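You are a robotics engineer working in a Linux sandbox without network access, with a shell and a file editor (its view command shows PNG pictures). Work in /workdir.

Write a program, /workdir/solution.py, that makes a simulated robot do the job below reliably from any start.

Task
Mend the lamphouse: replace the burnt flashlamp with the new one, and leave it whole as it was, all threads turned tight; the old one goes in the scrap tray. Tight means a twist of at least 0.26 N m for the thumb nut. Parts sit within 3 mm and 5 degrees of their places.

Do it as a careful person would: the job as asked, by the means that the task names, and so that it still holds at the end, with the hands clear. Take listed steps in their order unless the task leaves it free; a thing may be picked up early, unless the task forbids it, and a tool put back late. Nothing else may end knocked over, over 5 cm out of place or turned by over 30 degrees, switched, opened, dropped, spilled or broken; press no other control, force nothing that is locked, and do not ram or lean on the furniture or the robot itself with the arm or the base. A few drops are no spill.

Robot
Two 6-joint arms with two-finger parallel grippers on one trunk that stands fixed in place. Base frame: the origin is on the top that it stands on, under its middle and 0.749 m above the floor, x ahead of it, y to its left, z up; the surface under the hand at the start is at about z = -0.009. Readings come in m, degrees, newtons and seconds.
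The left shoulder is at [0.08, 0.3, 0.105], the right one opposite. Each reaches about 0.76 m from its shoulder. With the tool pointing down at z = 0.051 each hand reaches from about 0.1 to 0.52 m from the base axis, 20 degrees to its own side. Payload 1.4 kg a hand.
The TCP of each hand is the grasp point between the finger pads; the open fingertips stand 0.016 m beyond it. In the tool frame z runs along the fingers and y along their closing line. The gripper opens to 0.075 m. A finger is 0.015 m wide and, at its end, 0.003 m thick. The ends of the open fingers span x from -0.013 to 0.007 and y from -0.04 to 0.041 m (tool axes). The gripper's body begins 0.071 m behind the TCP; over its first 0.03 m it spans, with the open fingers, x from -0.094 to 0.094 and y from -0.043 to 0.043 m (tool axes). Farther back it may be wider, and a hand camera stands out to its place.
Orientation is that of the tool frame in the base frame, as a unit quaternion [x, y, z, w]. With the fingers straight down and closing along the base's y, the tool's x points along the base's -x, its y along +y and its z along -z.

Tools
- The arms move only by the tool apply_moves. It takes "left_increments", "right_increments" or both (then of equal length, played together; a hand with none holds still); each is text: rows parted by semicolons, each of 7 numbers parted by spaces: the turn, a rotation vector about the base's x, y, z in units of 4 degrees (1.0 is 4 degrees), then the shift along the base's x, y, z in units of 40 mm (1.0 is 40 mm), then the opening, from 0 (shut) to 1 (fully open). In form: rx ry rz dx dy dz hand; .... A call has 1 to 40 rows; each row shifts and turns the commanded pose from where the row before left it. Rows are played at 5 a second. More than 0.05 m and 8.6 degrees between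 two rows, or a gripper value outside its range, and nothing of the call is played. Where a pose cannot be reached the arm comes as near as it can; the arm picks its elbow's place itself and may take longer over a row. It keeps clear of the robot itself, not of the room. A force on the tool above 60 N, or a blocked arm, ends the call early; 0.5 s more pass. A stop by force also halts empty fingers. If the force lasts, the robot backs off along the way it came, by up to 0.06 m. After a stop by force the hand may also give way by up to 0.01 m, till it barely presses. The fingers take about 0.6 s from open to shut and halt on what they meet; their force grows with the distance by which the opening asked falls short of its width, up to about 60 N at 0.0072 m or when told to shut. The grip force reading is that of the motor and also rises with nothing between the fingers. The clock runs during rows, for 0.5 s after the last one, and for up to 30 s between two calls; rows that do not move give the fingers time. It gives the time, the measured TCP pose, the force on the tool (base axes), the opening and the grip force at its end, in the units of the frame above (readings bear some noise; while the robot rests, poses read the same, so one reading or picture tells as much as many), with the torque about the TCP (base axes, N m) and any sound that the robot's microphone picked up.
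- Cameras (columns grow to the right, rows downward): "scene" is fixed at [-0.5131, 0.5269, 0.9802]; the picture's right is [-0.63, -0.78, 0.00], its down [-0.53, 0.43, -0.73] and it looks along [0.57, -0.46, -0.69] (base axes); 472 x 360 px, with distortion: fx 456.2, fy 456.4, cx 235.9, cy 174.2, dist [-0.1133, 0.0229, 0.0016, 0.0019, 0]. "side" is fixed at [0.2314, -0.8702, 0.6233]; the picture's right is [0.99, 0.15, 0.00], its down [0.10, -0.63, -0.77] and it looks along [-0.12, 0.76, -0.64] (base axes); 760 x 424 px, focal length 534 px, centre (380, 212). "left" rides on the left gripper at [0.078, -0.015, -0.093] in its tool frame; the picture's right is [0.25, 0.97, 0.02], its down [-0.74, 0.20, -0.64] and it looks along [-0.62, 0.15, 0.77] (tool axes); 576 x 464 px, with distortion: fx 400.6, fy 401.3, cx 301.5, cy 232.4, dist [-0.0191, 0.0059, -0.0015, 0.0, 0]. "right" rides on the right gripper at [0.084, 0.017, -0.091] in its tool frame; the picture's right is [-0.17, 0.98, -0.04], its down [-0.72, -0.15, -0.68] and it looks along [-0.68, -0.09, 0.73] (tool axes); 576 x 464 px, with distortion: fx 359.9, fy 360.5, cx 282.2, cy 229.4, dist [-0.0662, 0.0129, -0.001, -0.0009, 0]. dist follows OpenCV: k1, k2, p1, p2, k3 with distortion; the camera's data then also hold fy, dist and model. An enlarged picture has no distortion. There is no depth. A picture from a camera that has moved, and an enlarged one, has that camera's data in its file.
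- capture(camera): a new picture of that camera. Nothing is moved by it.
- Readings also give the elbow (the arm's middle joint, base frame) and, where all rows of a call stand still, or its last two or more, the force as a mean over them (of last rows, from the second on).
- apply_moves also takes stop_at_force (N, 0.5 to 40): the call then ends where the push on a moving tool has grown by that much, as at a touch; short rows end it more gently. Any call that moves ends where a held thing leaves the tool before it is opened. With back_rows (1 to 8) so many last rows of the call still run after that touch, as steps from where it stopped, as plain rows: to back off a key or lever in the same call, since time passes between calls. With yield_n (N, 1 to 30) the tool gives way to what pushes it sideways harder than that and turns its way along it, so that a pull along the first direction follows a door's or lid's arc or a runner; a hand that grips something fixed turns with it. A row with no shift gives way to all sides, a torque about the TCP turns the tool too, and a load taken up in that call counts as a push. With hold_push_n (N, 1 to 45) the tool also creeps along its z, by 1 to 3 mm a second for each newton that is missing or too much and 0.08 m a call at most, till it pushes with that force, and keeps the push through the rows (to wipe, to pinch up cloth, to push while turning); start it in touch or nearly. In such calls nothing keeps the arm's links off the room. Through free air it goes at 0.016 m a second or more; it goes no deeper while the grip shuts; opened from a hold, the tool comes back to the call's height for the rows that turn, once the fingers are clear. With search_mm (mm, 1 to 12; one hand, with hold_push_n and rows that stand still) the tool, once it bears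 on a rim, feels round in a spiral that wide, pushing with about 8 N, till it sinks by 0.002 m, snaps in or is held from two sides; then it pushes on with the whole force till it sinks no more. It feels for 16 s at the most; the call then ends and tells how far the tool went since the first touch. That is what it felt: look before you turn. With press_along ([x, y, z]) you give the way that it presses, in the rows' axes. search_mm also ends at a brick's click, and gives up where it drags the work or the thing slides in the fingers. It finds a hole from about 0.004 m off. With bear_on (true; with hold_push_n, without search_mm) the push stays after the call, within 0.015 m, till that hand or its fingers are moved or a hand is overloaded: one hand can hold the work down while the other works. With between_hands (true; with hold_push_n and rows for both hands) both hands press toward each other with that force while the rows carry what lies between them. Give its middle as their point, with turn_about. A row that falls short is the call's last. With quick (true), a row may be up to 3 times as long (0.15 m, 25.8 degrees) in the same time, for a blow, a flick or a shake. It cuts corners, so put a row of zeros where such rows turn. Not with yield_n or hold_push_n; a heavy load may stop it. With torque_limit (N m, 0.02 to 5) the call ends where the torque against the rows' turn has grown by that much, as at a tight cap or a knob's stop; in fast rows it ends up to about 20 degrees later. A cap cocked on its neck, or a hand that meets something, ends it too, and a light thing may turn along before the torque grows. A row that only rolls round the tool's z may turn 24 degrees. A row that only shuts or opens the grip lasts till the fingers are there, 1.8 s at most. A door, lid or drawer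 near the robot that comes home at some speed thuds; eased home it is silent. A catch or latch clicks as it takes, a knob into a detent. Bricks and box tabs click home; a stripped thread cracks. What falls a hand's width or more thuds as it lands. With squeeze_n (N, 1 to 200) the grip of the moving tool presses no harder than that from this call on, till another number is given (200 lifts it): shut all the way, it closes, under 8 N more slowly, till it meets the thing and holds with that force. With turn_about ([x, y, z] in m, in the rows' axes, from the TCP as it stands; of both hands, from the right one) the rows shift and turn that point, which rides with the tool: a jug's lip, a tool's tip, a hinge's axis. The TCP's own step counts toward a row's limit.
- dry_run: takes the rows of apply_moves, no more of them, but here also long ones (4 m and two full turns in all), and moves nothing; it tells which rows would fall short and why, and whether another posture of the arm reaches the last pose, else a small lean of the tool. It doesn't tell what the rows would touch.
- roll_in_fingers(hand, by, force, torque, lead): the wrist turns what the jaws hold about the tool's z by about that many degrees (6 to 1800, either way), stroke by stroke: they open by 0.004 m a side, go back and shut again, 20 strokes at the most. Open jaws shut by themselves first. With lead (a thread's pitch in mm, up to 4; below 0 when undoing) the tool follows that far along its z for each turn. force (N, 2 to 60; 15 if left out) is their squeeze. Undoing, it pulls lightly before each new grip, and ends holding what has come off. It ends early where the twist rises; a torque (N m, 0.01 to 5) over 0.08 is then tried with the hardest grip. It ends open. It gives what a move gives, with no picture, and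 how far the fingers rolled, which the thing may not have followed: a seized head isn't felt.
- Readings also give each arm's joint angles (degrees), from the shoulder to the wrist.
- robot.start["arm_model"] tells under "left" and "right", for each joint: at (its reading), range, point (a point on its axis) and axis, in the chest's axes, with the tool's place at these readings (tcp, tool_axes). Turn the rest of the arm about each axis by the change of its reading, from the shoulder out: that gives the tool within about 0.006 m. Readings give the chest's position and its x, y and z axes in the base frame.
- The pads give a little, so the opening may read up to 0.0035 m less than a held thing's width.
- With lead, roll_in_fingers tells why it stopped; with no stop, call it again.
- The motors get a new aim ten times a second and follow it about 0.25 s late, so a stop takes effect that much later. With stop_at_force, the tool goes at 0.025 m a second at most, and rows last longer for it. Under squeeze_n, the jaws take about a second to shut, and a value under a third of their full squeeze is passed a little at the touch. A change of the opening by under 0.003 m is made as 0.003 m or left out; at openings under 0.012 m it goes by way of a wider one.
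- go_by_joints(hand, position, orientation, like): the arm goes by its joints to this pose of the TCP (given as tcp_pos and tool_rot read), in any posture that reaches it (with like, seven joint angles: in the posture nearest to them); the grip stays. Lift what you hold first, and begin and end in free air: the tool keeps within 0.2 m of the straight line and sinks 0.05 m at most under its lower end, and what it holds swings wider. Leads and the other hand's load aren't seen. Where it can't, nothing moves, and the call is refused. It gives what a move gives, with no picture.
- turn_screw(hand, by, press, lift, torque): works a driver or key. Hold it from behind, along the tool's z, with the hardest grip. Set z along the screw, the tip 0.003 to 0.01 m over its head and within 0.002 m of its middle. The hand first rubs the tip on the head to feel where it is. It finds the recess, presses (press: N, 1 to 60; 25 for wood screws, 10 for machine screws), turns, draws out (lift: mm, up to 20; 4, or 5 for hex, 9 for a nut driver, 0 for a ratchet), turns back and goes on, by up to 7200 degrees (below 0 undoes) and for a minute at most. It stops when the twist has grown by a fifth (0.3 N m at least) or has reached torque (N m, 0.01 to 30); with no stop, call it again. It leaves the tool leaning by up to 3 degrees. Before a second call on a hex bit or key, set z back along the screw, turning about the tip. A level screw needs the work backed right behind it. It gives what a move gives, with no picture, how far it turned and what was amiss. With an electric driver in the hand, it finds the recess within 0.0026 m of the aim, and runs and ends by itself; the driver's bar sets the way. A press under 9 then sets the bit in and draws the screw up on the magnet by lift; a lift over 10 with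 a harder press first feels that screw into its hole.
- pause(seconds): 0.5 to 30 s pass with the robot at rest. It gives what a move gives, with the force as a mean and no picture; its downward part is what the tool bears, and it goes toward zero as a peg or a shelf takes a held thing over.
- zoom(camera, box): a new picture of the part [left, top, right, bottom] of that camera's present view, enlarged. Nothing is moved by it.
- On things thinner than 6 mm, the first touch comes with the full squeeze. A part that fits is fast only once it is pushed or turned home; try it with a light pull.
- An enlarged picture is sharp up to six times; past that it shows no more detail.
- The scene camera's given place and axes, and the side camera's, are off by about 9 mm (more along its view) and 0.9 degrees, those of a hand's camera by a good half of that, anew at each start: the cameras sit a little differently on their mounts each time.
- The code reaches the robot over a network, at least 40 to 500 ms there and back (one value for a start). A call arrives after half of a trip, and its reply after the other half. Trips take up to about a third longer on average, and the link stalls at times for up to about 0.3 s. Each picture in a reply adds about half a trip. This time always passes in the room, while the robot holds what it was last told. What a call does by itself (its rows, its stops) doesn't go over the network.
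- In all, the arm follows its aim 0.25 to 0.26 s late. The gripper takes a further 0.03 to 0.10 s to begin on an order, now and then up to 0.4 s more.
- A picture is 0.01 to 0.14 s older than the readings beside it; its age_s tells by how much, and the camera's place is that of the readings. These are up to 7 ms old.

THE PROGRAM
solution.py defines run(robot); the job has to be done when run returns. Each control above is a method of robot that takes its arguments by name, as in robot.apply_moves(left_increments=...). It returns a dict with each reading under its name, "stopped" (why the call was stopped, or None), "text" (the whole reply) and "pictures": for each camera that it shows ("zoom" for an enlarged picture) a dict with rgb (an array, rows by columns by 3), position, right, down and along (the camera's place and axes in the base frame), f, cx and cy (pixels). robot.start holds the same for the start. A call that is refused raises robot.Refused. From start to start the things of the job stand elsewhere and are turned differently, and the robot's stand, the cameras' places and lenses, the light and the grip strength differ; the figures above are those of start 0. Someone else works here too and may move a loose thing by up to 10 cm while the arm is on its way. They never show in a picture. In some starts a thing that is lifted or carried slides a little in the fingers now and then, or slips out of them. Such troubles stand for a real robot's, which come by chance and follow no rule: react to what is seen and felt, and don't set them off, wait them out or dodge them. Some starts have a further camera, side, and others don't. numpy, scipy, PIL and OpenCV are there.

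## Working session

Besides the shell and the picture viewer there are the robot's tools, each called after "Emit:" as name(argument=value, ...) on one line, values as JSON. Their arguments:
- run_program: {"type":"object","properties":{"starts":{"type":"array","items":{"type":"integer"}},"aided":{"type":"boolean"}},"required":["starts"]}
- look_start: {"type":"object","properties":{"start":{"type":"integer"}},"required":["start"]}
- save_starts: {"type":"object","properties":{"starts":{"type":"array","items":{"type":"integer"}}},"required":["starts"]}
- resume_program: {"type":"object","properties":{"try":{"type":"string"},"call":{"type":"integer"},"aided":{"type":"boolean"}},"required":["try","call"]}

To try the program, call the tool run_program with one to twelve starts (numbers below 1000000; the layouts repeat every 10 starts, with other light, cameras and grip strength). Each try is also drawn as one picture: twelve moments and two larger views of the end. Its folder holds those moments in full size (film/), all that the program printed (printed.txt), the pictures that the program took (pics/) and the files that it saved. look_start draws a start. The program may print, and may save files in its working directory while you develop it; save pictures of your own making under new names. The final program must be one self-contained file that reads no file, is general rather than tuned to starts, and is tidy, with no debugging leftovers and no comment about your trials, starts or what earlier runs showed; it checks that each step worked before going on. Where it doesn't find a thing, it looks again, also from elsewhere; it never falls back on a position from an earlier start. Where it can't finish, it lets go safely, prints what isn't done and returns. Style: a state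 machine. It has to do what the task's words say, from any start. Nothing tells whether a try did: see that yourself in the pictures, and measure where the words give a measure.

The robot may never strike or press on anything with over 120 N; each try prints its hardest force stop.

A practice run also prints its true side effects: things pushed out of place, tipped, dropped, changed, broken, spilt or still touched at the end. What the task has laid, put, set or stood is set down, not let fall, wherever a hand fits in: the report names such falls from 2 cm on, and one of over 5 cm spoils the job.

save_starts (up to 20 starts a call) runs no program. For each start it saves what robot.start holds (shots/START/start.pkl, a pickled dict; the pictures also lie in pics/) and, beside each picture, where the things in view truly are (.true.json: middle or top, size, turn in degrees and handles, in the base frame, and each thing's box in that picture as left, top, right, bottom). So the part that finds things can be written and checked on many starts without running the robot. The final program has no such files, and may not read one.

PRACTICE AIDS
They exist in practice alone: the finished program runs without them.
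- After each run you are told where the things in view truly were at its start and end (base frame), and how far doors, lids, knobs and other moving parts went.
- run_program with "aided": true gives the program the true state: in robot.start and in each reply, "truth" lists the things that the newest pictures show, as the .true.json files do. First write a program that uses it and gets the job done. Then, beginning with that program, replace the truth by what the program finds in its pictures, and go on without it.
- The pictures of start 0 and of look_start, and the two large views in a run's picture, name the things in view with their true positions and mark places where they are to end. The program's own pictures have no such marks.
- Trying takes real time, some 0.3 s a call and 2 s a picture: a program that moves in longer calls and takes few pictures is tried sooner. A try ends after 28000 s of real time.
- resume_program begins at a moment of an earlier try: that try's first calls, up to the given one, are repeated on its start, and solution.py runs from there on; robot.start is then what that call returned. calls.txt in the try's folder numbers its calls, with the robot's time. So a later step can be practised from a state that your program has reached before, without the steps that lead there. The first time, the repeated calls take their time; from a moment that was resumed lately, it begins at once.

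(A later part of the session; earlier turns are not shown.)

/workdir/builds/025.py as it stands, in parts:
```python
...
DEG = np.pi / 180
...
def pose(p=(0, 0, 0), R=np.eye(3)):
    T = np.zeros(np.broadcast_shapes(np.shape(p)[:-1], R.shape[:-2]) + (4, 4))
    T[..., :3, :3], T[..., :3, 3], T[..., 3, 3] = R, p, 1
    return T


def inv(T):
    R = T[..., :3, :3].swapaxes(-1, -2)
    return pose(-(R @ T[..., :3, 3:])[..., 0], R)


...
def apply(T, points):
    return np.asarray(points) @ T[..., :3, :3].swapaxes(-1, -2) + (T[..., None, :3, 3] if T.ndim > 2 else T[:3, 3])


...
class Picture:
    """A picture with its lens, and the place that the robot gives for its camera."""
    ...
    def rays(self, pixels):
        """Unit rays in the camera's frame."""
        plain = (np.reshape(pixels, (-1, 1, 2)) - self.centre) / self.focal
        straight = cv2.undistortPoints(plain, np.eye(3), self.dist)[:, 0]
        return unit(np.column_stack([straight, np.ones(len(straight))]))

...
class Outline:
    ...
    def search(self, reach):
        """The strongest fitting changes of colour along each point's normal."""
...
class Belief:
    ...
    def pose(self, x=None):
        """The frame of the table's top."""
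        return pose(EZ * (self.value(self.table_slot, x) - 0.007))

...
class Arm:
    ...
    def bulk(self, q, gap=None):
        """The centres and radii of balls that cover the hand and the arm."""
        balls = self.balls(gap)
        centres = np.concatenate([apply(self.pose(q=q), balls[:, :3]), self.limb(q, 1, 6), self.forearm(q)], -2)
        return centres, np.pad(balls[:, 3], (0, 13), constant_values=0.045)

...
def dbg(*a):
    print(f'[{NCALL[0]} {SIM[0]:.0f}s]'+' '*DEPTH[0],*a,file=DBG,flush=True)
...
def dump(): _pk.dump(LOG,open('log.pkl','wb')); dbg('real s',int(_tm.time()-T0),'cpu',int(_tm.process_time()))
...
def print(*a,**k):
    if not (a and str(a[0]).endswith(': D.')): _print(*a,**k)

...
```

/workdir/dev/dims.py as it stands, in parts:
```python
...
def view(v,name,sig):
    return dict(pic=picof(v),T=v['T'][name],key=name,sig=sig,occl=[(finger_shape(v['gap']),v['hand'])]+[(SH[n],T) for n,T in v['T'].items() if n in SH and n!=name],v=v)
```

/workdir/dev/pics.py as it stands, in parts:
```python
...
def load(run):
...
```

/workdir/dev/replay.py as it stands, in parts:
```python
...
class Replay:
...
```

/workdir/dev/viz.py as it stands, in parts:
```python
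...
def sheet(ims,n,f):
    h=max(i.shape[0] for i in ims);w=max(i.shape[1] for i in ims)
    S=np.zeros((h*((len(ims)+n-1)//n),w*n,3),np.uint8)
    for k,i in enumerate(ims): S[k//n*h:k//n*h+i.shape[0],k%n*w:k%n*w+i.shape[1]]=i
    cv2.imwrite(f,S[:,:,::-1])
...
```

View /workdir/view/m.png

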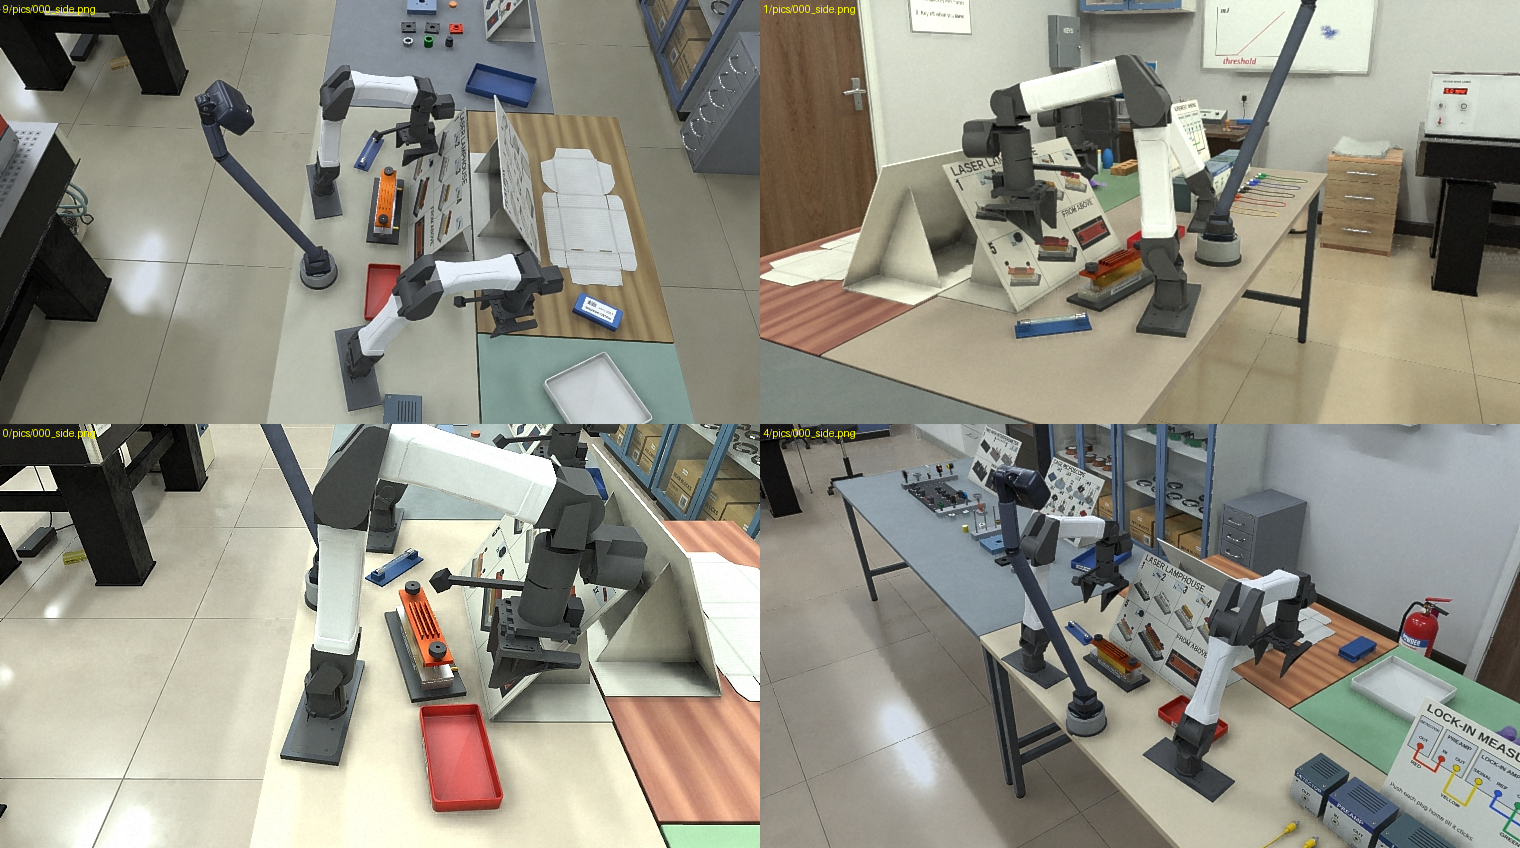

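```bash
cd /workdir; cat src/50_arm.py | sed -n 1,135p; grep -n "def leaflet_shape" -A22 src/25_shapes.py; grep -n "def stand_shape" -A14 src/25_shapes.py; grep -n "def nut_shape" -A10 src/25_shapes.py;  grep -n "def hood_shape" -A10 src/25_shapes.py; cat dev/off.py
```

```text
# ----------------------------------------------------------------------------- the arms

OPEN = 0.075
FINGERTIP = 0.0202


class Arm:
    """One arm. A read pose is what its motors tell; pose() is where the fingers are believed to be.

    The joints are soft and have friction, so they come to rest short of their aim."""

    TO_FINGERS = pose((0, 0.0005, -0.0034))
    SLACK = np.array([0.18, 0, 0, 0.05, 0.08, 0.05]) * DEG
    PLAY = np.array([0.12, 0.06, 0.06, 0.12, 0.12, 0.12]) * DEG
    STIFFNESS = np.array([80, 80, 80, 10, 10, 10])
    WOBBLE = spread(0.25, 0.06)

    def __init__(self, robot, belief, side):
        self.robot, self.belief, self.side, self.name = robot, belief, side, side + " hand"
        model = robot.start["arm_model"][side]
        self.joints = [k for k, axis in enumerate(model["axis"]) if np.any(axis)]
        chest = np.array(robot.start["chest position"]).round(3)
        self.axes = unit(np.array(model["axis"])[self.joints])
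        self.points = np.array(model["point"])[self.joints] + chest
        self.origin = np.array(model["at"])[self.joints] * DEG
        self.limits = np.array(model["range"])[self.joints] * DEG
        self.tool = pose(model["tcp"] + chest, Rotation.from_matrix(np.array(model["tool_axes"]).T).as_matrix())
        self.base = self.points[0] * (1, 1, 0)
        self.zero_slot = belief.add(np.array([1.5, 1, 1, 2, 2, 2]) * DEG)
        self.gain_slot = belief.add([0.005, 0.015, 0.015, 0.015, 0.008, 0.003])
        self.slack_slot = belief.add(np.array([0.06, 0.03, 0.03, 0.07, 0.07, 0.07]) * DEG)
        self.base_slot = belief.add(spread((1, 1, 3), 0.15))
        self.tool_slot = belief.add(spread(1, 0.15))
        self.play_slot = belief.add(self.PLAY)
        self.wobble_slot = belief.add(self.WOBBLE)
        self.q, self.heading, self.sag, self.held = self.origin, np.zeros(6), np.zeros(6), None
        self.take(robot.start)
        self.aim, self.asked = self.q, self.gap
        self.reaim()
        self.camera = Camera(robot, belief, side, self)

    # Where things are for given joint angles

    def links(self, q):
        """How each link has moved from its place in the arm's model."""
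        R = rot((q - self.origin)[..., None] * self.axes)
        moved = pose(self.points - (R @ self.points[..., None])[..., 0], R)
        for k in range(1, 6):
            moved[..., k, :, :] = moved[..., k - 1, :, :] @ moved[..., k, :, :]
        return moved

    def true_links(self, x=None, q=None):
        q, value = self.q if q is None else q, self.belief.value
        true = (q + value(self.zero_slot, x) + value(self.gain_slot, x) * (q - self.origin) + value(self.play_slot, x)
                - (self.SLACK + value(self.slack_slot, x)) * self.heading)
        foot = pose(self.base) @ nudge(value(self.base_slot, x)) @ pose(-self.base)
        return foot[..., None, :, :] @ self.links(true)

    def read_pose(self, q):
        return self.links(q)[..., -1, :, :] @ self.tool

    def fingers(self, x=None):
        value = self.belief.value
        return self.tool @ self.TO_FINGERS @ nudge(value(self.tool_slot, x) + value(self.wobble_slot, x))

    def pose(self, x=None, q=None):
        return self.true_links(x, q)[..., -1, :, :] @ self.fingers(x)

    placed = pose

    def levers(self, links):
        """For each joint, how the tool shifts and turns with it."""
        axes = (links[..., :3, :3] @ self.axes[..., None])[..., 0]
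        points = (links[..., :3, :3] @ self.points[..., None])[..., 0] + links[..., :3, 3]
        return np.concatenate([np.cross(axes, (links[..., -1:, :, :] @ self.tool)[..., :3, 3] - points), axes], -1)

    def solve(self, target, q=None, read=False):
        """The joint readings that bring the fingers to poses; far beyond the limits where there are none."""
        if q is None:
            way, sense = bearing(target[..., :3, 3] - self.base), self.axes[0, 2]
            roll = wrap(bearing(target[..., 0]) - way - np.pi)
            q = np.stack(np.broadcast_arrays(sense * way, 0.2, 1.7, 1.2, np.pi / 2, -sense * roll), -1)
        tool = self.tool if read else self.fingers()
        for _ in range(14):
            links = self.links(q) if read else self.true_links(q=q)
            T = links[..., -1, :, :] @ tool
            miss = np.concatenate([(target - T)[..., :3, 3], rotvec(target @ inv(T))], -1)
            there = np.abs(miss).max(-1, keepdims=True) < 2e-5
            if there.all():
                break
            J = self.levers(links)
            step = np.linalg.solve(J @ J.swapaxes(-1, -2) + 1e-6 * np.eye(6), J @ miss[..., None])[..., 0]
            q = q + step / np.maximum(1, np.abs(step).max(-1, keepdims=True) / 0.5)
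        return np.where(there, q, TURN)

    def leeway(self, q):
        """The angle that is left to the nearest joint limit."""
        return np.minimum(q - self.limits[:, 0], self.limits[:, 1] - q).min(-1)

    def within_limits(self, q, margin):
        return np.clip(q, self.limits[:, 0] + margin, self.limits[:, 1] - margin)

    def limb(self, q, link, count):
        """Points along the upper arm (link 1) or the forearm (link 2)."""
        return apply(self.true_links(q=q)[..., link, :, :], np.linspace(*self.points[link:link + 2], count))

    def forearm(self, q):
        """The centres of balls that cover the forearm and the wrist's motor."""
        motor = apply(self.true_links(q=q)[..., 3, :, :], self.points[4:5])
        return np.concatenate([self.limb(q, 2, 6), motor], -2)

    def balls(self, gap=None):
        return hand_balls(max(self.gap, self.asked) if gap is None else gap, self.camera.mount[1, 3])

    def bulk(self, q, gap=None):
        """The centres and radii of balls that cover the hand and the arm."""
        balls = self.balls(gap)
        centres = np.concatenate([apply(self.pose(q=q), balls[:, :3]), self.limb(q, 1, 6), self.forearm(q)], -2)
        return centres, np.pad(balls[:, 3], (0, 13), constant_values=0.045)

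    def hold(self):
        """The pose of the held thing in the tool's frame."""
        return inv(self.pose()) @ self.held.pose()

    def lead_for(self, force, torque=(0, 0, 0), q=None):
        """How far the aim has to lead for the tool to press in this way."""
        return self.levers(self.true_links(q=q)) @ np.concatenate([force, torque]) / self.STIFFNESS

    def push(self):
        """The force with which the joints press the tool down, friction included."""
        return -np.linalg.solve(self.levers(self.true_links()), self.STIFFNESS * (self.aim - self.q - self.sag))[2]

    # Readings

    def note(self, read):
112:def leaflet_shape():
113-    face = np.array([0, -np.cos(LEAFLET_LEAN), np.sin(LEAFLET_LEAN)])
114-    leaflet = Solid().hull([corner for x in (-210, 210)
115-                            for corner in (on_leaflet(x, 0), on_leaflet(x, 297), (x, 96.5, 0))], PLAIN)
116-    for left, right, low, high in ((-210, 210, 0, 297), (-201, 201, 7, 267), (-101.5, 52, 7, 138), (58, 195.5, 38, 92)):
117-        corners = on_leaflet(np.array([left, right, right, left]), np.array([low, low, high, high]))
118-        for k in range(4):
119-            leaflet.line(corners[k - 1], corners[k], face, face, PLAIN, 0.3)
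120-    return leaflet
121-
122-
123-def stand_shape():
124-    """The robot's own mast and the feet of its arms, in the base frame."""
125-    stand = Solid().rod((0, 0, -10), (0, 0, 50), 55, HAND, 0).rod((0, 0, 50), (0, 0, 115), 50, HAND, 0)
126-    stand.hull([(x + back, y, z) for x in (-24, 32) for y in (-28, 28) for back, z in ((0, 90), (-170, 600))], HAND)
127-    for y in (-300, 300):
128-        stand.box((22, 98), (y - 102, y + 102), (-10, 26), HAND, 0).rod((60, y, 26), (60, y, 140), 42, HAND, 0)
129-    return stand
130-
131-
132-def finger_shape(gap):
133-    """Both fingers and the rail above them, in the tool's frame."""
134-    sections = [(16, 7.4, -2.5, -0.83, 1.65, 0), (14, 7.7, -5.8, -0.83, 2.08, 0),
123:def stand_shape():
124-    """The robot's own mast and the feet of its arms, in the base frame."""
125-    stand = Solid().rod((0, 0, -10), (0, 0, 50), 55, HAND, 0).rod((0, 0, 50), (0, 0, 115), 50, HAND, 0)
126-    stand.hull([(x + back, y, z) for x in (-24, 32) for y in (-28, 28) for back, z in ((0, 90), (-170, 600))], HAND)
127-    for y in (-300, 300):
128-        stand.box((22, 98), (y - 102, y + 102), (-10, 26), HAND, 0).rod((60, y, 26), (60, y, 140), 42, HAND, 0)
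129-    return stand
130-
131-
132-def finger_shape(gap):
133-    """Both fingers and the rail above them, in the tool's frame."""
134-    sections = [(16, 7.4, -2.5, -0.83, 1.65, 0), (14, 7.7, -5.8, -0.83, 2.08, 0),
135-                (-11, 8.5, -27.3, -0.2, 6.32, 0.44), (-51.2, 9.6, -64.3, 2.92, 22.94, 1.43)]
136-    fingers, half = Solid(), gap / 2 / MM
137-    for side in (-1, 1):
66:def nut_shape():
67-    nut = Solid().rod((0, 0, 5.9), (0, 0, 16), 13.7, DARK).rod((0, 0, 0), (0, 0, 5.9), 7, DARK, 0.3, rims=(1, 0))
68-    return nut.ring((0, 0, 16.3), EZ, 3.1, DARK, hole=True)
69-
70-
71-def tray_shape():
72-    tray = Solid().box((-87, 87), (-47.5, 47.5), (0, 3), RED, 0)
73-    for side in (-1, 1):
74-        tray.box((side * 83, side * 87), (-47.5, 47.5), (0, 27), RED, 0)
75-        tray.box((-87, 87), (side * 43.5, side * 47.5), (0, 27), RED, 0)
76-        for z, face, weight in ((27, EZ, 0.6), (1, -EZ, 0.2)):
49:def hood_shape():
50-    hood = Solid().box((-71, 71), (-16.85, 16.85), (0, 27.8), GOLD, foot=0.3)
51-    for side in (-1, 1):
52-        hood.line((-65, side * 9.9, 0), (65, side * 9.9, 0), -EZ, -EZ, PLAIN)
53-        hood.line((side * 65, -9.9, 0), (side * 65, 9.9, 0), -EZ, -EZ, PLAIN)
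54-    return hood
55-
56-
57-def plate_shape():
58-    plate = Solid().box((-100, 100), (-21.9, 21.9), (0.3, 8), ORANGE, foot=0.7)
59-    for y in (-13.5, -4.5, 4.5, 13.5):
import sys,glob,pickle,time,json
sys.path.insert(0,'/workdir/dev')
for f in sorted(glob.glob('/workdir/src/[1-9]*.py')): exec(compile(open(f).read(),f,'exec'))
from viz import *
np.set_printoptions(precision=2,suppress=True,linewidth=200)
def tru(s,name):
    for f in glob.glob(f'/workdir/shots/{s}/pics/*.true.json'):
        ts=[t for t in json.load(open(f))['things'] if t['name']==name and t['centre'][0]<.45]
        if ts: return ts[0]
def tpose(t): return flat((*t['centre'][:2],t['foot_top_z'][0]),t['yaw']*DEG)
```

```bash
cd /workdir; cat src/20_solids.py src/30_vision.py
```

```text
# ----------------------------------------------------------------------------- shapes of things

ROOM, DARK, ORANGE, GOLD, BLUE, RED, PLAIN, HAND = range(8)


class Solid:
    """Convex pieces and points along their edges. Measures are given in millimetres."""

    def __init__(self):
        self.pieces = []
        self.rods = []
        self.corners = np.zeros((0, 3))
        self.edges = np.zeros((0, 16))

    def hull(self, corners, stuff):
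        corners = np.array(corners, float) * MM
        planes = np.unique(ConvexHull(corners).equations.round(7), axis=0)
        self.pieces.append((planes, stuff))
        self.corners = np.vstack([self.corners, corners])
        return self

    def edge(self, points, tangent, face_a, face_b, stuff, weight, pitch):
        """Rows of point, tangent, the two faces' normals, stuff, weight, pitch and edge number."""
        rows = np.zeros((len(points), 16))
        rows[:, 0:3], rows[:, 3:6], rows[:, 6:9], rows[:, 9:12] = points * MM, tangent, face_a, face_b
        rows[:, 12:] = stuff, weight, pitch * MM, len(self.edges)
        if weight:
            self.edges = np.vstack([self.edges, rows])

    def line(self, a, b, face_a, face_b, stuff, weight=1.0):
        a, b = np.array(a, float), np.array(b, float)
        length = norm(b - a)
        at = np.arange(0.6, length - 0.5, 0.7)[:, None]
        self.edge(a + at * unit(b - a), unit(b - a), face_a, face_b, stuff, weight, 0.7)

    def box(self, x, y, z, stuff, weight=1.0, foot=0.0):
        """A box between the given limits; foot weighs its four lowest edges."""
        span = np.sort(np.array([x, y, z], float))
        for along in range(3):
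            i, j = [k for k in range(3) if k != along]
            for si in (0, 1):
                for sj in (0, 1):
                    ends = np.zeros((2, 3))
                    ends[:, along], ends[:, i], ends[:, j] = span[along], span[i, si], span[j, sj]
                    self.line(*ends, np.eye(3)[i] * (2 * si - 1), np.eye(3)[j] * (2 * sj - 1), stuff,
                              weight * (foot if j == 2 and not sj else 1))
        return self.hull([(a, b, c) for a in x for b in y for c in z], stuff)

    def taper(self, low, high, stuff, weight=1.0, end=0.0):
        """The piece between two four-cornered sections; end weighs the edges of the first one."""
        low, high = np.array(low, float), np.array(high, float)
        middle = (low + high).mean(0) / 2
        sides = unit(np.cross(np.roll(high, -1, 0) - low, high - np.roll(low, -1, 0)))
        sides *= np.sign(((low - middle) * sides).sum(1))[:, None]
        cap = unit(np.cross(low[2] - low[0], low[3] - low[1]))
        cap *= np.sign((low[0] - middle) @ cap)
        for k in range(4):
            self.line(low[k], high[k], sides[k - 1], sides[k], stuff, weight)
            self.line(low[k - 1], low[k], sides[k - 1], cap, stuff, weight * end)
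        return self.hull(np.vstack([low, high]), stuff)

    @staticmethod
    def spokes(axis, count):
        angle = np.arange(count)[:, None] * 2 * np.pi / count
        first = np.roll(axis, 1)
        return np.cos(angle) * first + np.sin(angle) * np.cross(axis, first)

    def ring(self, centre, axis, radius, stuff, weight=1.0, hole=False, bevel=0.0):
        out = self.spokes(axis, int(2 * np.pi * radius / 0.5))
        self.edge(np.add(centre, radius * out), np.cross(axis, out), unit(axis + bevel * out),
                  axis if hole else out, stuff, weight, 0.5)
        return self

    def rod(self, a, b, radius, stuff, weight=1.0, rims=(1.0, 1.0), bevel=0.0):
        a, b = np.array(a, float), np.array(b, float)
        axis = unit(b - a)
        self.ring(a, -axis, radius, stuff, weight * rims[0])
        self.ring(b, axis, radius, stuff, weight * rims[1], bevel=bevel)
        self.rods.append((a * MM, b * MM, radius * MM, stuff, weight))
        out = radius * self.spokes(axis, 16)
        return self.hull(np.vstack([a + out, b + out]), stuff)

    def edges_from(self, eye):
        """All edge rows, with the outlines that the rods have for an eye at this place."""
        found = [self.edges]
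        for a, b, radius, stuff, weight in self.rods:
            axis = unit(b - a)
            across = (eye - a) - axis * ((eye - a) @ axis)
            cos = radius / max(norm(across), 1e-9)
            if cos >= 1 or not weight:
                continue
            at = np.arange(0.6 * MM, norm(b - a) - 0.5 * MM, 0.5 * MM)[:, None]
            for side in (-1, 1):
                out = cos * unit(across) + side * np.sqrt(1 - cos ** 2) * np.cross(axis, unit(across))
                lean = 0.05 * unit(across - radius * out)
                rows = np.zeros((len(at), 16))
                rows[:, 0:3], rows[:, 3:6] = a + at * axis + radius * out, axis
                rows[:, 6:9], rows[:, 9:12] = out + lean, out - lean
                rows[:, 12:] = stuff, weight, 0.5 * MM, len(self.edges) + len(found)
                found.append(rows)
        return np.vstack(found)

    def bounds(self):
        return self.corners.min(0), self.corners.max(0)

    def frame(self, step=0.015):
        """Points around the lower and the upper rim of the bounding box."""
        low, high = self.bounds()
        x, y = [np.linspace(low[k], high[k], int((high[k] - low[k]) / step) + 2) for k in (0, 1)]
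        z = low[2], high[2]
        return np.hstack([combinations(x, y[[0, -1]], z), combinations(x[[0, -1]], y[1:-1], z)]).T

    def hit(self, eye, rays):
        """How far each ray from the eye goes till it meets this solid, and the stuff it meets."""
        nearest, met = np.full(len(rays), np.inf), np.full(len(rays), ROOM)
        walls = (np.array(self.bounds())[:, None] - eye) / (rays + 1e-12)
        near = np.flatnonzero(walls.min(0).max(1, initial=0) < walls.max(0).min(1))
        for planes, stuff in self.pieces if len(near) else ():
            slope = rays[near] @ planes[:, :3].T + 1e-12
            reach = -(planes[:, :3] @ eye + planes[:, 3]) / slope
            enter = np.where(slope < 0, reach, 0).max(1, initial=0)
            first = (enter < np.where(slope > 0, reach, np.inf).min(1)) & (enter < nearest[near])
            nearest[near[first]], met[near[first]] = enter[first], stuff
        return nearest, met

    def distance(self, points):
        """At least how far points are from this solid; below zero inside it."""
        low, high = self.bounds()
        distance = norm(np.maximum(np.maximum(low - points, points - high), 0))
        near = distance < 0.09
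        if near.any():
            close = points[near].T
            least = np.min([(planes[:, :3] @ close + planes[:, 3:]).max(0) for planes, _ in self.pieces], 0)
            distance[near] = np.where(distance[near] > 0, np.maximum(least, distance[near]), least)
        return distance


# ----------------------------------------------------------------------------- pictures

def looks_like(rgb, stuff):
    """From 0 to 1, how well colours suit a stuff."""
    r, g, b = np.moveaxis(rgb + 2.0, -1, 0)
    if stuff == ORANGE:
        return ramp(b / r, 0.55, 0.35) * ramp(g / r, 0.75, 0.6) * ramp((g - b) / r, 0.05, 0.13)
    if stuff == GOLD:
        return ramp(b / r, 0.68, 0.48) * ramp(g / r, 0.52, 0.64)
    if stuff == BLUE:
        return ramp(r / b, 0.78, 0.58)
    if stuff == RED:
        return ramp(g / r, 0.68, 0.52) * ramp(b / r, 0.75, 0.6) * ramp((g - b) / r, 0.19, 0.11)
    if stuff in (DARK, HAND):
        most, least = np.maximum(np.maximum(r, g), b), np.minimum(np.minimum(r, g), b)
        return ramp(most, 170, 120) * ramp((least + 8) / (most + 8), 0.42, 0.62)
    return np.ones_like(r)


class Picture:
    """A picture with its lens, and the place that the robot gives for its camera."""

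    def __init__(self, data, gain=None):
        rgb = np.asarray(data["rgb"], np.float32)
        if gain is None:
            level = np.percentile(rgb, 75, axis=(0, 1))
            gain = 170 / np.clip(level, 0.94 * level.mean(), 1.06 * level.mean())
        self.gain = np.float32(gain)
        self.rgb = cv2.GaussianBlur(rgb * self.gain, (0, 0), 0.7)
        self.size = np.array(self.rgb.shape[1::-1])
        self.focal = np.array([data["f"], data.get("fy", data["f"])], float)
        self.centre = np.array([data["cx"], data["cy"]], float) - 0.5
        self.dist = np.array(data.get("dist", np.zeros(5)), float)
        axes = np.array([data["right"], data["down"], data["along"]], float).T
        self.given = pose(data["position"], Rotation.from_matrix(axes).as_matrix())

    def project(self, points):
        """Pixels of points in the camera's frame."""
        points = np.asarray(points, float)
        x, y = np.moveaxis(np.clip(points[..., :2] / np.maximum(points[..., 2:], 1e-4), -1.6, 1.6), -1, 0)
        k1, k2, p1, p2, k3 = self.dist
        rr = x * x + y * y
        grow = 1 + rr * (k1 + rr * (k2 + rr * k3))
        bent = np.stack([x * grow + 2 * p1 * x * y + p2 * (rr + 2 * x * x),
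                         y * grow + p1 * (rr + 2 * y * y) + 2 * p2 * x * y], -1)
        return bent * self.focal + self.centre

    def rays(self, pixels):
        """Unit rays in the camera's frame."""
        plain = (np.reshape(pixels, (-1, 1, 2)) - self.centre) / self.focal
        straight = cv2.undistortPoints(plain, np.eye(3), self.dist)[:, 0]
        return unit(np.column_stack([straight, np.ones(len(straight))]))

    def shows(self, pixels, margin=3):
        return ((pixels > margin) & (pixels < self.size - 1 - margin)).all(-1)

    def colours(self, pixels):
        return cv2.remap(self.rgb, pixels.astype(np.float32), None, cv2.INTER_LINEAR,
                         borderMode=cv2.BORDER_REPLICATE)


def first_hit(placed, rays):
    """Depth and stuff along rays, among pairs of a solid and its map into the camera's frame."""
    nearest, met = np.full(len(rays), np.inf), np.full(len(rays), ROOM)
    for solid, T in placed:
        back = np.linalg.inv(T)
        depth, stuff = solid.hit(back[:3, 3], rays @ back[:3, :3].T)
        met = np.where(depth < nearest, stuff, met)
        nearest = np.minimum(depth, nearest)
    return nearest, met


class Outline:
    """The edge points of one solid that should show in a picture, and the picture's edges near them."""

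    STEP = 5.0
    CHOICES = 5

    def __init__(self, picture, solid, T, placed):
        eye = np.linalg.inv(T)[:3, 3]
        rows = solid.edges_from(eye)
        to_eye = unit(eye - rows[:, :3])
        facing = np.stack([(to_eye * rows[:, 6:9]).sum(1), (to_eye * rows[:, 9:12]).sum(1)], 1)
        points = apply(T, rows[:, :3])
        pixels = picture.project(points)
        run = picture.project(points + rows[:, 3:6] @ T[:3, :3].T * rows[:, 14:15]) - pixels
        keep = (facing.max(1) > 0) & (points[:, 2] > 0.02) & picture.shows(pixels)
        way = np.cumsum(norm(run) * keep) // self.STEP
        keep &= np.diff(way, prepend=0) > 0
        rows, points, pixels, run, facing = rows[keep], points[keep], pixels[keep], run[keep], facing[keep]
        self.count = len(rows)
        if not self.count:
            return
        normal = unit(run[:, ::-1] * (1, -1))
        outward = picture.project(points + (rows[:, 6:9] + rows[:, 9:12]) @ T[:3, :3].T * 1e-4) - pixels
        normal *= np.where((normal * outward).sum(1) < 0, -1, 1)[:, None]
        depth, behind = first_hit(placed, picture.rays(pixels + normal))
        distance = norm(points)
        stuff = rows[:, 12].astype(int)
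        keep = depth > distance * (1 - 2.5 / picture.focal[0]) - 0.5 * MM
        keep &= ~(np.isin(stuff, (DARK, HAND)) & (behind == HAND))
        behind = np.where(facing.min(1) > 0, stuff, behind)
        keep &= (stuff != RED) | (behind != RED)
        self.count = int(keep.sum())
        if not self.count:
            return
        self.picture, self.local, self.points = picture, rows[keep, :3], points[keep]
        self.pixels, self.normal, self.stuff, self.edge = pixels[keep], normal[keep], stuff[keep], rows[keep, 15]
        self.behind, self.lengthwise = behind[keep], np.abs(rows[keep, 3]) > 0.7
        _, edge, members = np.unique(self.edge, return_inverse=True, return_counts=True)
        self.weight = rows[keep, 13] * np.where(self.behind == self.stuff, 0.4, 1.0) / (1 + members[edge] / 15)
        self.stuff[(facing[keep].max(1) < 0.35) & np.isin(self.stuff, (GOLD, ORANGE, BLUE, RED))] = PLAIN
        self.blur = np.hypot(0.7, 0.15 * MM * picture.focal[0] / np.median(distance))

    def search(self, reach):
        """The strongest fitting changes of colour along each point's normal."""
        reach = int(np.ceil(reach))
        steps = np.arange(-reach - 3, reach + 4)[None, :, None]
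        line = self.pixels[:, None] + steps * self.normal[:, None]
        tangent = self.normal[:, None, ::-1] * (1, -1)
        rgb = np.mean([self.picture.colours(line + k * tangent) for k in (-2, -1, 0, 1, 2)], 0)
        slope = norm(rgb[:, 3:-1] - rgb[:, 1:-3])
        inner, outer = rgb[:, :-4], rgb[:, 4:]
        strength = slope / (slope + 4 + 0.04 * (inner + outer).mean(2))
        for stuff in np.unique(self.stuff):
            own = self.stuff == stuff
            strength[own] *= 0.05 + 0.95 * looks_like(inner[own], stuff)
        for stuff in (ORANGE, BLUE, DARK):
            beyond = self.behind == stuff
            strength[beyond] *= 0.3 + 0.7 * looks_like(outer[beyond], stuff)
        for stuff in (ORANGE, BLUE, GOLD, RED):
            ends = (self.stuff == stuff) & (self.behind != stuff)
            strength[ends] *= 1 - 0.7 * looks_like(outer[ends], stuff)
        dark = np.isin(self.stuff, (DARK, HAND)) & (self.behind == ROOM)
        strength[dark] *= np.where(outer[dark].sum(2) > inner[dark].sum(2), 1, 0.15)
        before, here, after = slope[:, :-2], slope[:, 1:-1], slope[:, 2:]
        strength = strength[:, 1:-1] * ((here > before) & (here >= after)) * ramp(here, 2, 6)
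        place = np.arange(-reach, reach + 1) + 0.5 * (after - before) / np.maximum(2 * here - before - after, 1e-6)
        best = np.argsort(-strength, 1)[:, :self.CHOICES]
        self.strength = np.take_along_axis(strength, best, 1)
        self.place = np.clip(np.take_along_axis(place, best, 1), -reach - 1, reach + 1)

    def slopes(self, changes):
        """How the points move along their normals with each change (3 x 4 x n) of the solid's map."""
        lens = np.stack([((self.picture.project(self.points + 1e-5 * axis) - self.pixels) * self.normal).sum(1)
                         for axis in np.eye(3)], 1) / 1e-5
        local = np.column_stack([self.local, np.ones(self.count)])
        return (lens[:, :, None] * local[:, None]).reshape(-1, 12) @ changes.reshape(12, -1)

    def support(self):
        """From 0 to 1 for each point, whether an edge lies where it is expected."""
        self.search(3 * self.blur)
        return ramp((self.strength * np.exp(-0.5 * (self.place / self.blur) ** 2)).max(1), 0.1, 0.3)


def align(slopes, place, strength, weight, prior_mean, starts, widths):
    """Finds the step that puts most points on edges; its prior is the unit normal law.

    Returns the step, and the trust that each point earns."""
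    steps = np.array(starts, float)
    eye = np.eye(slopes.shape[1])
    for width in widths:
        miss = place - (steps @ slopes.T)[:, :, None]
        pull = strength * np.exp(-0.5 * np.minimum((miss / width) ** 2, 60))
        total = pull.sum(2) + 1e-12
        target = (pull * place).sum(2) / total
        trust = weight * total / (total + 0.08)
        weighted = slopes.T * (trust / width ** 2)[:, None]
        steps = np.linalg.solve(weighted @ slopes + eye, weighted @ target[:, :, None] + prior_mean[:, None])[:, :, 0]
    best = np.argmax((weight * np.log(pull.max(2) + 0.08)).sum(1) - 0.5 * ((steps - prior_mean) ** 2).sum(1))
    return steps[best], trust[best]
```

```bash
cd /workdir/dev; cat > t21.py <<'E'
from off import *
import re,io
def state(run,n=None):
    run=glob.glob('/workdir/runs/'+run)[0]; ns=sorted(int(re.search(r'state(\d+)',f).group(1)) for f in glob.glob(run+'/state*.pkl'))
    n=max(m for m in ns if m<=n) if n else ns[1]
    class U(pickle.Unpickler):
        def persistent_load(s,k): return None if k in('robot','nothing') else globals()[k]
    job=U(open(f'{run}/state{n}.pkl','rb')).load()
    for t in job.room.things: t.__dict__.setdefault('tilt',0)
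    return job
if __name__=='__main__':
    p=Picture(pickle.load(open('/workdir/shots/4/start.pkl','rb'))['pictures']['side'])
    def at(px,z):
        r=p.given[:3,:3]@p.rays(np.array(px,float))[0]; o=p.given[:3,3]; return o+r*(z-o[2])/r[2]
    Lf=state('020_start54').room.leaflet.pose(); print(Lf)
    for name,px,z in (('top',(667,276),.257),('bottom',(618,389),.0),('box a',(530,338),.08),('box b',(560,327),.08)):
        q=at(px,z); print(name,q,apply(inv(Lf),q))
    for k in range(10):
        j=state('020_start5%d'%k); T=inv(j.room.leaflet.pose())
        print(k,'R base',apply(T,(.06,-.3,0))[:2],'L base',apply(T,(.06,.3,0))[:2],'tray',apply(T,j.room.tray.pose()[:3,3])[:2],'cradle',apply(T,j.room.cradle.pose()[:3,3])[:2],'body',apply(T,j.room.body.pose()[:3,3])[:2],'mast',T[:2,3])
    j=state('025_start49',406); a=j.room.arms[1]; T=inv(j.room.leaflet.pose())
    for q in ([-52.7, 2.1, 92.8, 47.5, 80.6, -16.9],[-53.5, 0.8, 95.6, 39.0, 78.2, -14.8],[-62.9, 4.7, 92.4, 89.8, 85.9, -82.0]):
        c,r=a.bulk(np.array(q)*DEG); c=apply(T,c); k=np.argmax(c[:,0]+r); print('tcp',apply(T,a.pose(q=np.array(q)*DEG)[:3,3]),'farthest',c[k],r[k])
E
python3 t21.py
```

```text
[[-0.14  0.99  0.    0.39]
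 [-0.99 -0.14 -0.    0.04]
 [-0.   -0.    1.   -0.01]
 [ 0.    0.    0.    1.  ]]
top [ 0.38 -0.68  0.26] [0.72 0.09 0.27]
bottom [ 0.27 -0.68  0.  ] [ 0.73 -0.02  0.01]
box a [ 0.19 -0.49  0.08] [ 0.55 -0.12  0.09]
box b [ 0.27 -0.52  0.08] [ 0.57 -0.04  0.09]
0 R base [ 0.18 -0.35] L base [-0.41 -0.27] tray [ 0.28 -0.16] cradle [-0.23 -0.24] body [ 0.05 -0.2 ] mast [-0.12 -0.37]
1 R base [ 0.51 -0.21] L base [-0.07 -0.34] tray [ 0.3  -0.17] cradle [-0.23 -0.19] body [-0.03 -0.21] mast [ 0.23 -0.33]
2 R base [ 0.21 -0.34] L base [-0.38 -0.25] tray [ 0.26 -0.16] cradle [-0.31 -0.12] body [-0.07 -0.2 ] mast [-0.09 -0.35]
3 R base [ 0.46 -0.26] L base [-0.13 -0.38] tray [ 0.28 -0.16] cradle [-0.23 -0.24] body [ 0.03 -0.23] mast [ 0.18 -0.37]
4 R base [ 0.39 -0.28] L base [-0.21 -0.37] tray [ 0.27 -0.16] cradle [-0.28 -0.17] body [-0.05 -0.19] mast [ 0.1  -0.38]
5 R base [ 0.4  -0.31] L base [-0.2  -0.32] tray [ 0.28 -0.16] cradle [-0.27 -0.21] body [ 0.01 -0.2 ] mast [ 0.1  -0.37]
6 R base [ 0.45 -0.27] L base [-0.14 -0.38] tray [ 0.28 -0.16] cradle [-0.29 -0.21] body [-0.01 -0.18] mast [ 0.16 -0.38]
7 R base [ 0.36 -0.31] L base [-0.24 -0.33] tray [ 0.3  -0.17] cradle [-0.34 -0.19] body [ 0.   -0.24] mast [ 0.07 -0.38]
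8 R base [ 0.38 -0.29] L base [-0.22 -0.34] tray [ 0.29 -0.16] cradle [-0.3  -0.13] body [ 0.02 -0.18] mast [ 0.08 -0.37]
9 R base [ 0.49 -0.22] L base [-0.09 -0.36] tray [ 0.28 -0.16] cradle [-0.24 -0.24] body [-0.01 -0.17] mast [ 0.22 -0.35]
tcp [0.72 0.1  0.2 ] farthest [0.77 0.12 0.31] 0.017
tcp [0.73 0.11 0.21] farthest [0.78 0.12 0.32] 0.017
tcp [ 0.7  -0.07  0.16] farthest [ 0.73 -0.    0.32] 0.045
```

```bash
cd /workdir; rm -f view/m.png; cat > dev/multi.py <<'E'
# python3 dev/multi.py ncols scale run:call ...
from pics import *
from viz import sheet
ims=[]; cache={}; k=float(sys.argv[2])
for a in sys.argv[3:]:
    r,n=a.split(':'); n=int(n)
    if r not in cache: cache[r]=load(r)[2]
    f=cache[r]; n=min(f,key=lambda m:abs(m-n)); im=cv2.resize(cv2.imread(f[n])[:,:,::-1],(int(576*k),int(464*k)),interpolation=cv2.INTER_AREA).copy(); cv2.putText(im,f'{r[-2:]}:{n}',(3,14),0,.5,(255,0,0)); ims.append(im)
sheet(ims,int(sys.argv[1]),'/workdir/view/m.png')
E
S=025_start; python3 dev/multi.py 4 .6 ${S}40:397 ${S}40:559 ${S}40:607 ${S}47:591 ${S}47:1211 ${S}42:420 ${S}42:432 ${S}48:592 ${S}46:194 ${S}48:223 ${S}61:166 ${S}48:800
```

```text
(no output)
```

View /workdir/view/m.png

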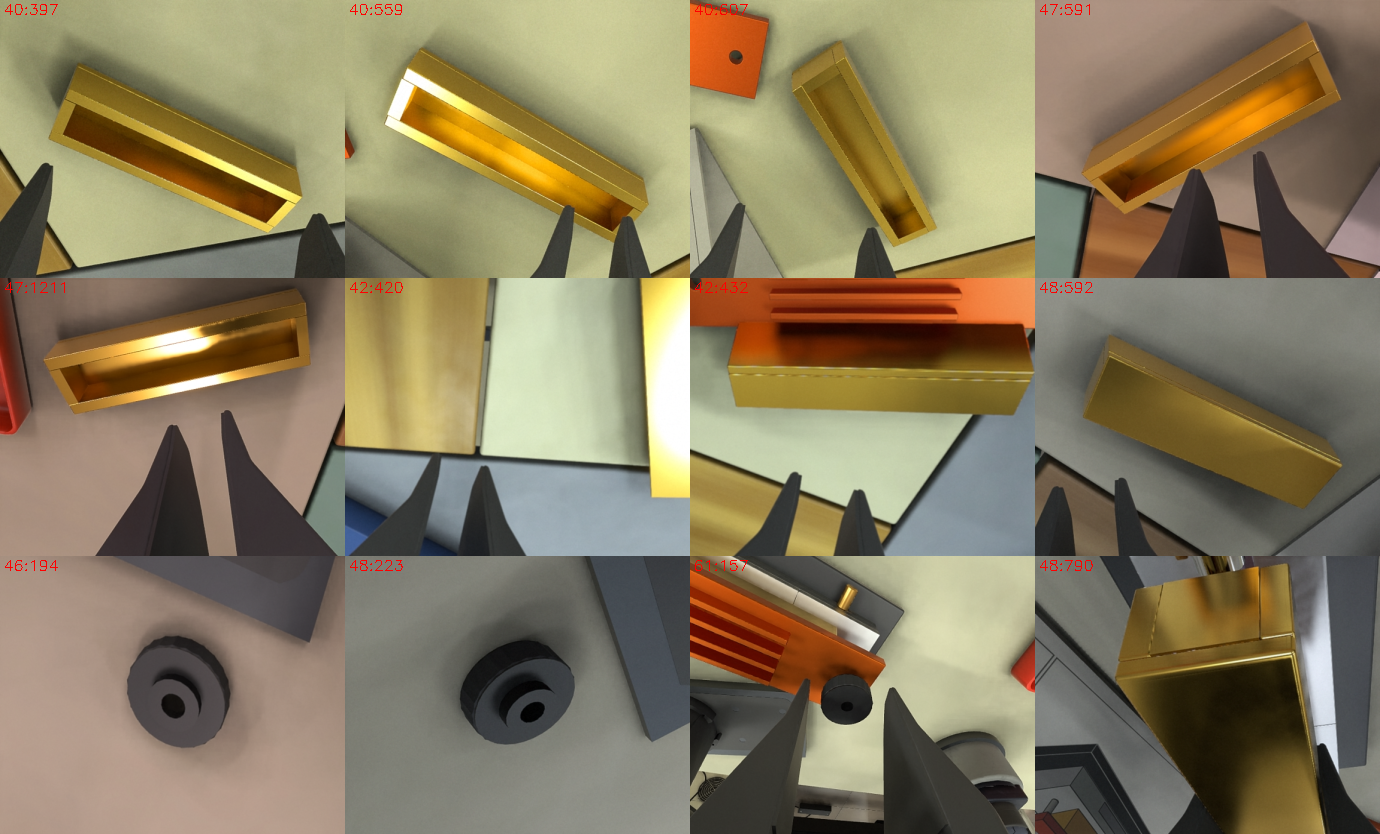

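```bash
cd /workdir; cmp solution.py builds/final_v1.py && echo "solution = v1"; mkdir -p /workdir/cases; cat > dev/collect.py <<'E'
# replays a run and pickles (job, thing, place, picture) at each look of a study
from replay import *
import io
def collect(run,first,last,out):
    run,L,files,n0=load(run); G={'__name__':'solution'}
    exec(compile(open('/workdir/builds/%s.py'%os.path.basename(run)[:3]).read(),'build','exec'),G)
    tr=G['Eyes'].try_rests; got=[]
    def t2(s,view,thing,place):
        n=G['NCALL'][0]
        if sys._getframe(1).f_code.co_name=='study':
            f=io.BytesIO(); po=s.room.postures; s.room.postures=None; G['_P'](f).dump((s,thing,place,view.camera)); s.room.postures=po
            d=list(L[n-n0][2]['pictures'].values())[0]
            got.append((n,f.getvalue(),d,files[n]))
        return tr(s,view,thing,place)
    G['Eyes'].try_rests=t2
    try: G['run'](Replay(L,files,n0,0,last))
    except Done: pass
    pickle.dump(got,open(out,'wb')); print(run,len(got),G['NCALL'][0],last)
if __name__=='__main__':
    for r in sys.argv[1:]:
        txt=open(glob.glob(f'/workdir/runs/{r}')[0]+'/dbg.txt').read()
        ns=[int(m.group(1)) for m in re.finditer(r'\[(\d+) \d+s\] +study . \S*(nut|hood) -> True',txt)]
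        collect(r,0,max(ns+[440]),f'/workdir/cases/{r}.pkl')
E
cd dev; (OMP_NUM_THREADS=1 OPENBLAS_NUM_THREADS=1 timeout 560 python3 collect.py 025_start40 025_start41 025_start42 > /tmp/c1.txt 2>&1 &) ; OMP_NUM_THREADS=1 OPENBLAS_NUM_THREADS=1 timeout 560 python3 collect.py 025_start43 025_start45 025_start46 2>&1 | cut -c1-200 | tail -12; cut -c1-200 /tmp/c1.txt | tail
```

```text
solution = v1
While trying to fit the reflector hood: the left hand was stopped: stopped in row 5 (left hand): the held thing left the tool; the commanded pose is now the measured one.
sim 947.5 calls 632 real 102 cpu 100
/workdir/runs/025_start43 33 632 632
While trying to fit the reflector hood: no hand can stand the reflector hood up.
sim 825.5 calls 556 real 124 cpu 219
/workdir/runs/025_start45 24 556 556
sim 1002.3 calls 767 real 139 cpu 355
/workdir/runs/025_start46 24 767 767
sim 970.3 calls 607 real 110 cpu 107
/workdir/runs/025_start40 30 607 607
sim 1020.5 calls 658 real 107 cpu 210
/workdir/runs/025_start41 27 658 658
sim 727.5 calls 440 real 103 cpu 309
/workdir/runs/025_start42 21 440 440
```

```bash
cd /workdir/dev; (OMP_NUM_THREADS=1 OPENBLAS_NUM_THREADS=1 timeout 560 python3 collect.py 025_start47 025_start49 > /tmp/c1.txt 2>&1 &) ; OMP_NUM_THREADS=1 OPENBLAS_NUM_THREADS=1 timeout 560 python3 collect.py 025_start48 025_start61 2>&1 | cut -c1-200 | grep runs; sleep 20; grep runs /tmp/c1.txt; du -sh ../cases
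```

```text
/workdir/runs/025_start48 24 592 592
/workdir/runs/025_start61 45 892 892
/workdir/runs/025_start47 33 1211 1211
/workdir/runs/025_start49 30 440 440
854M	../cases
```

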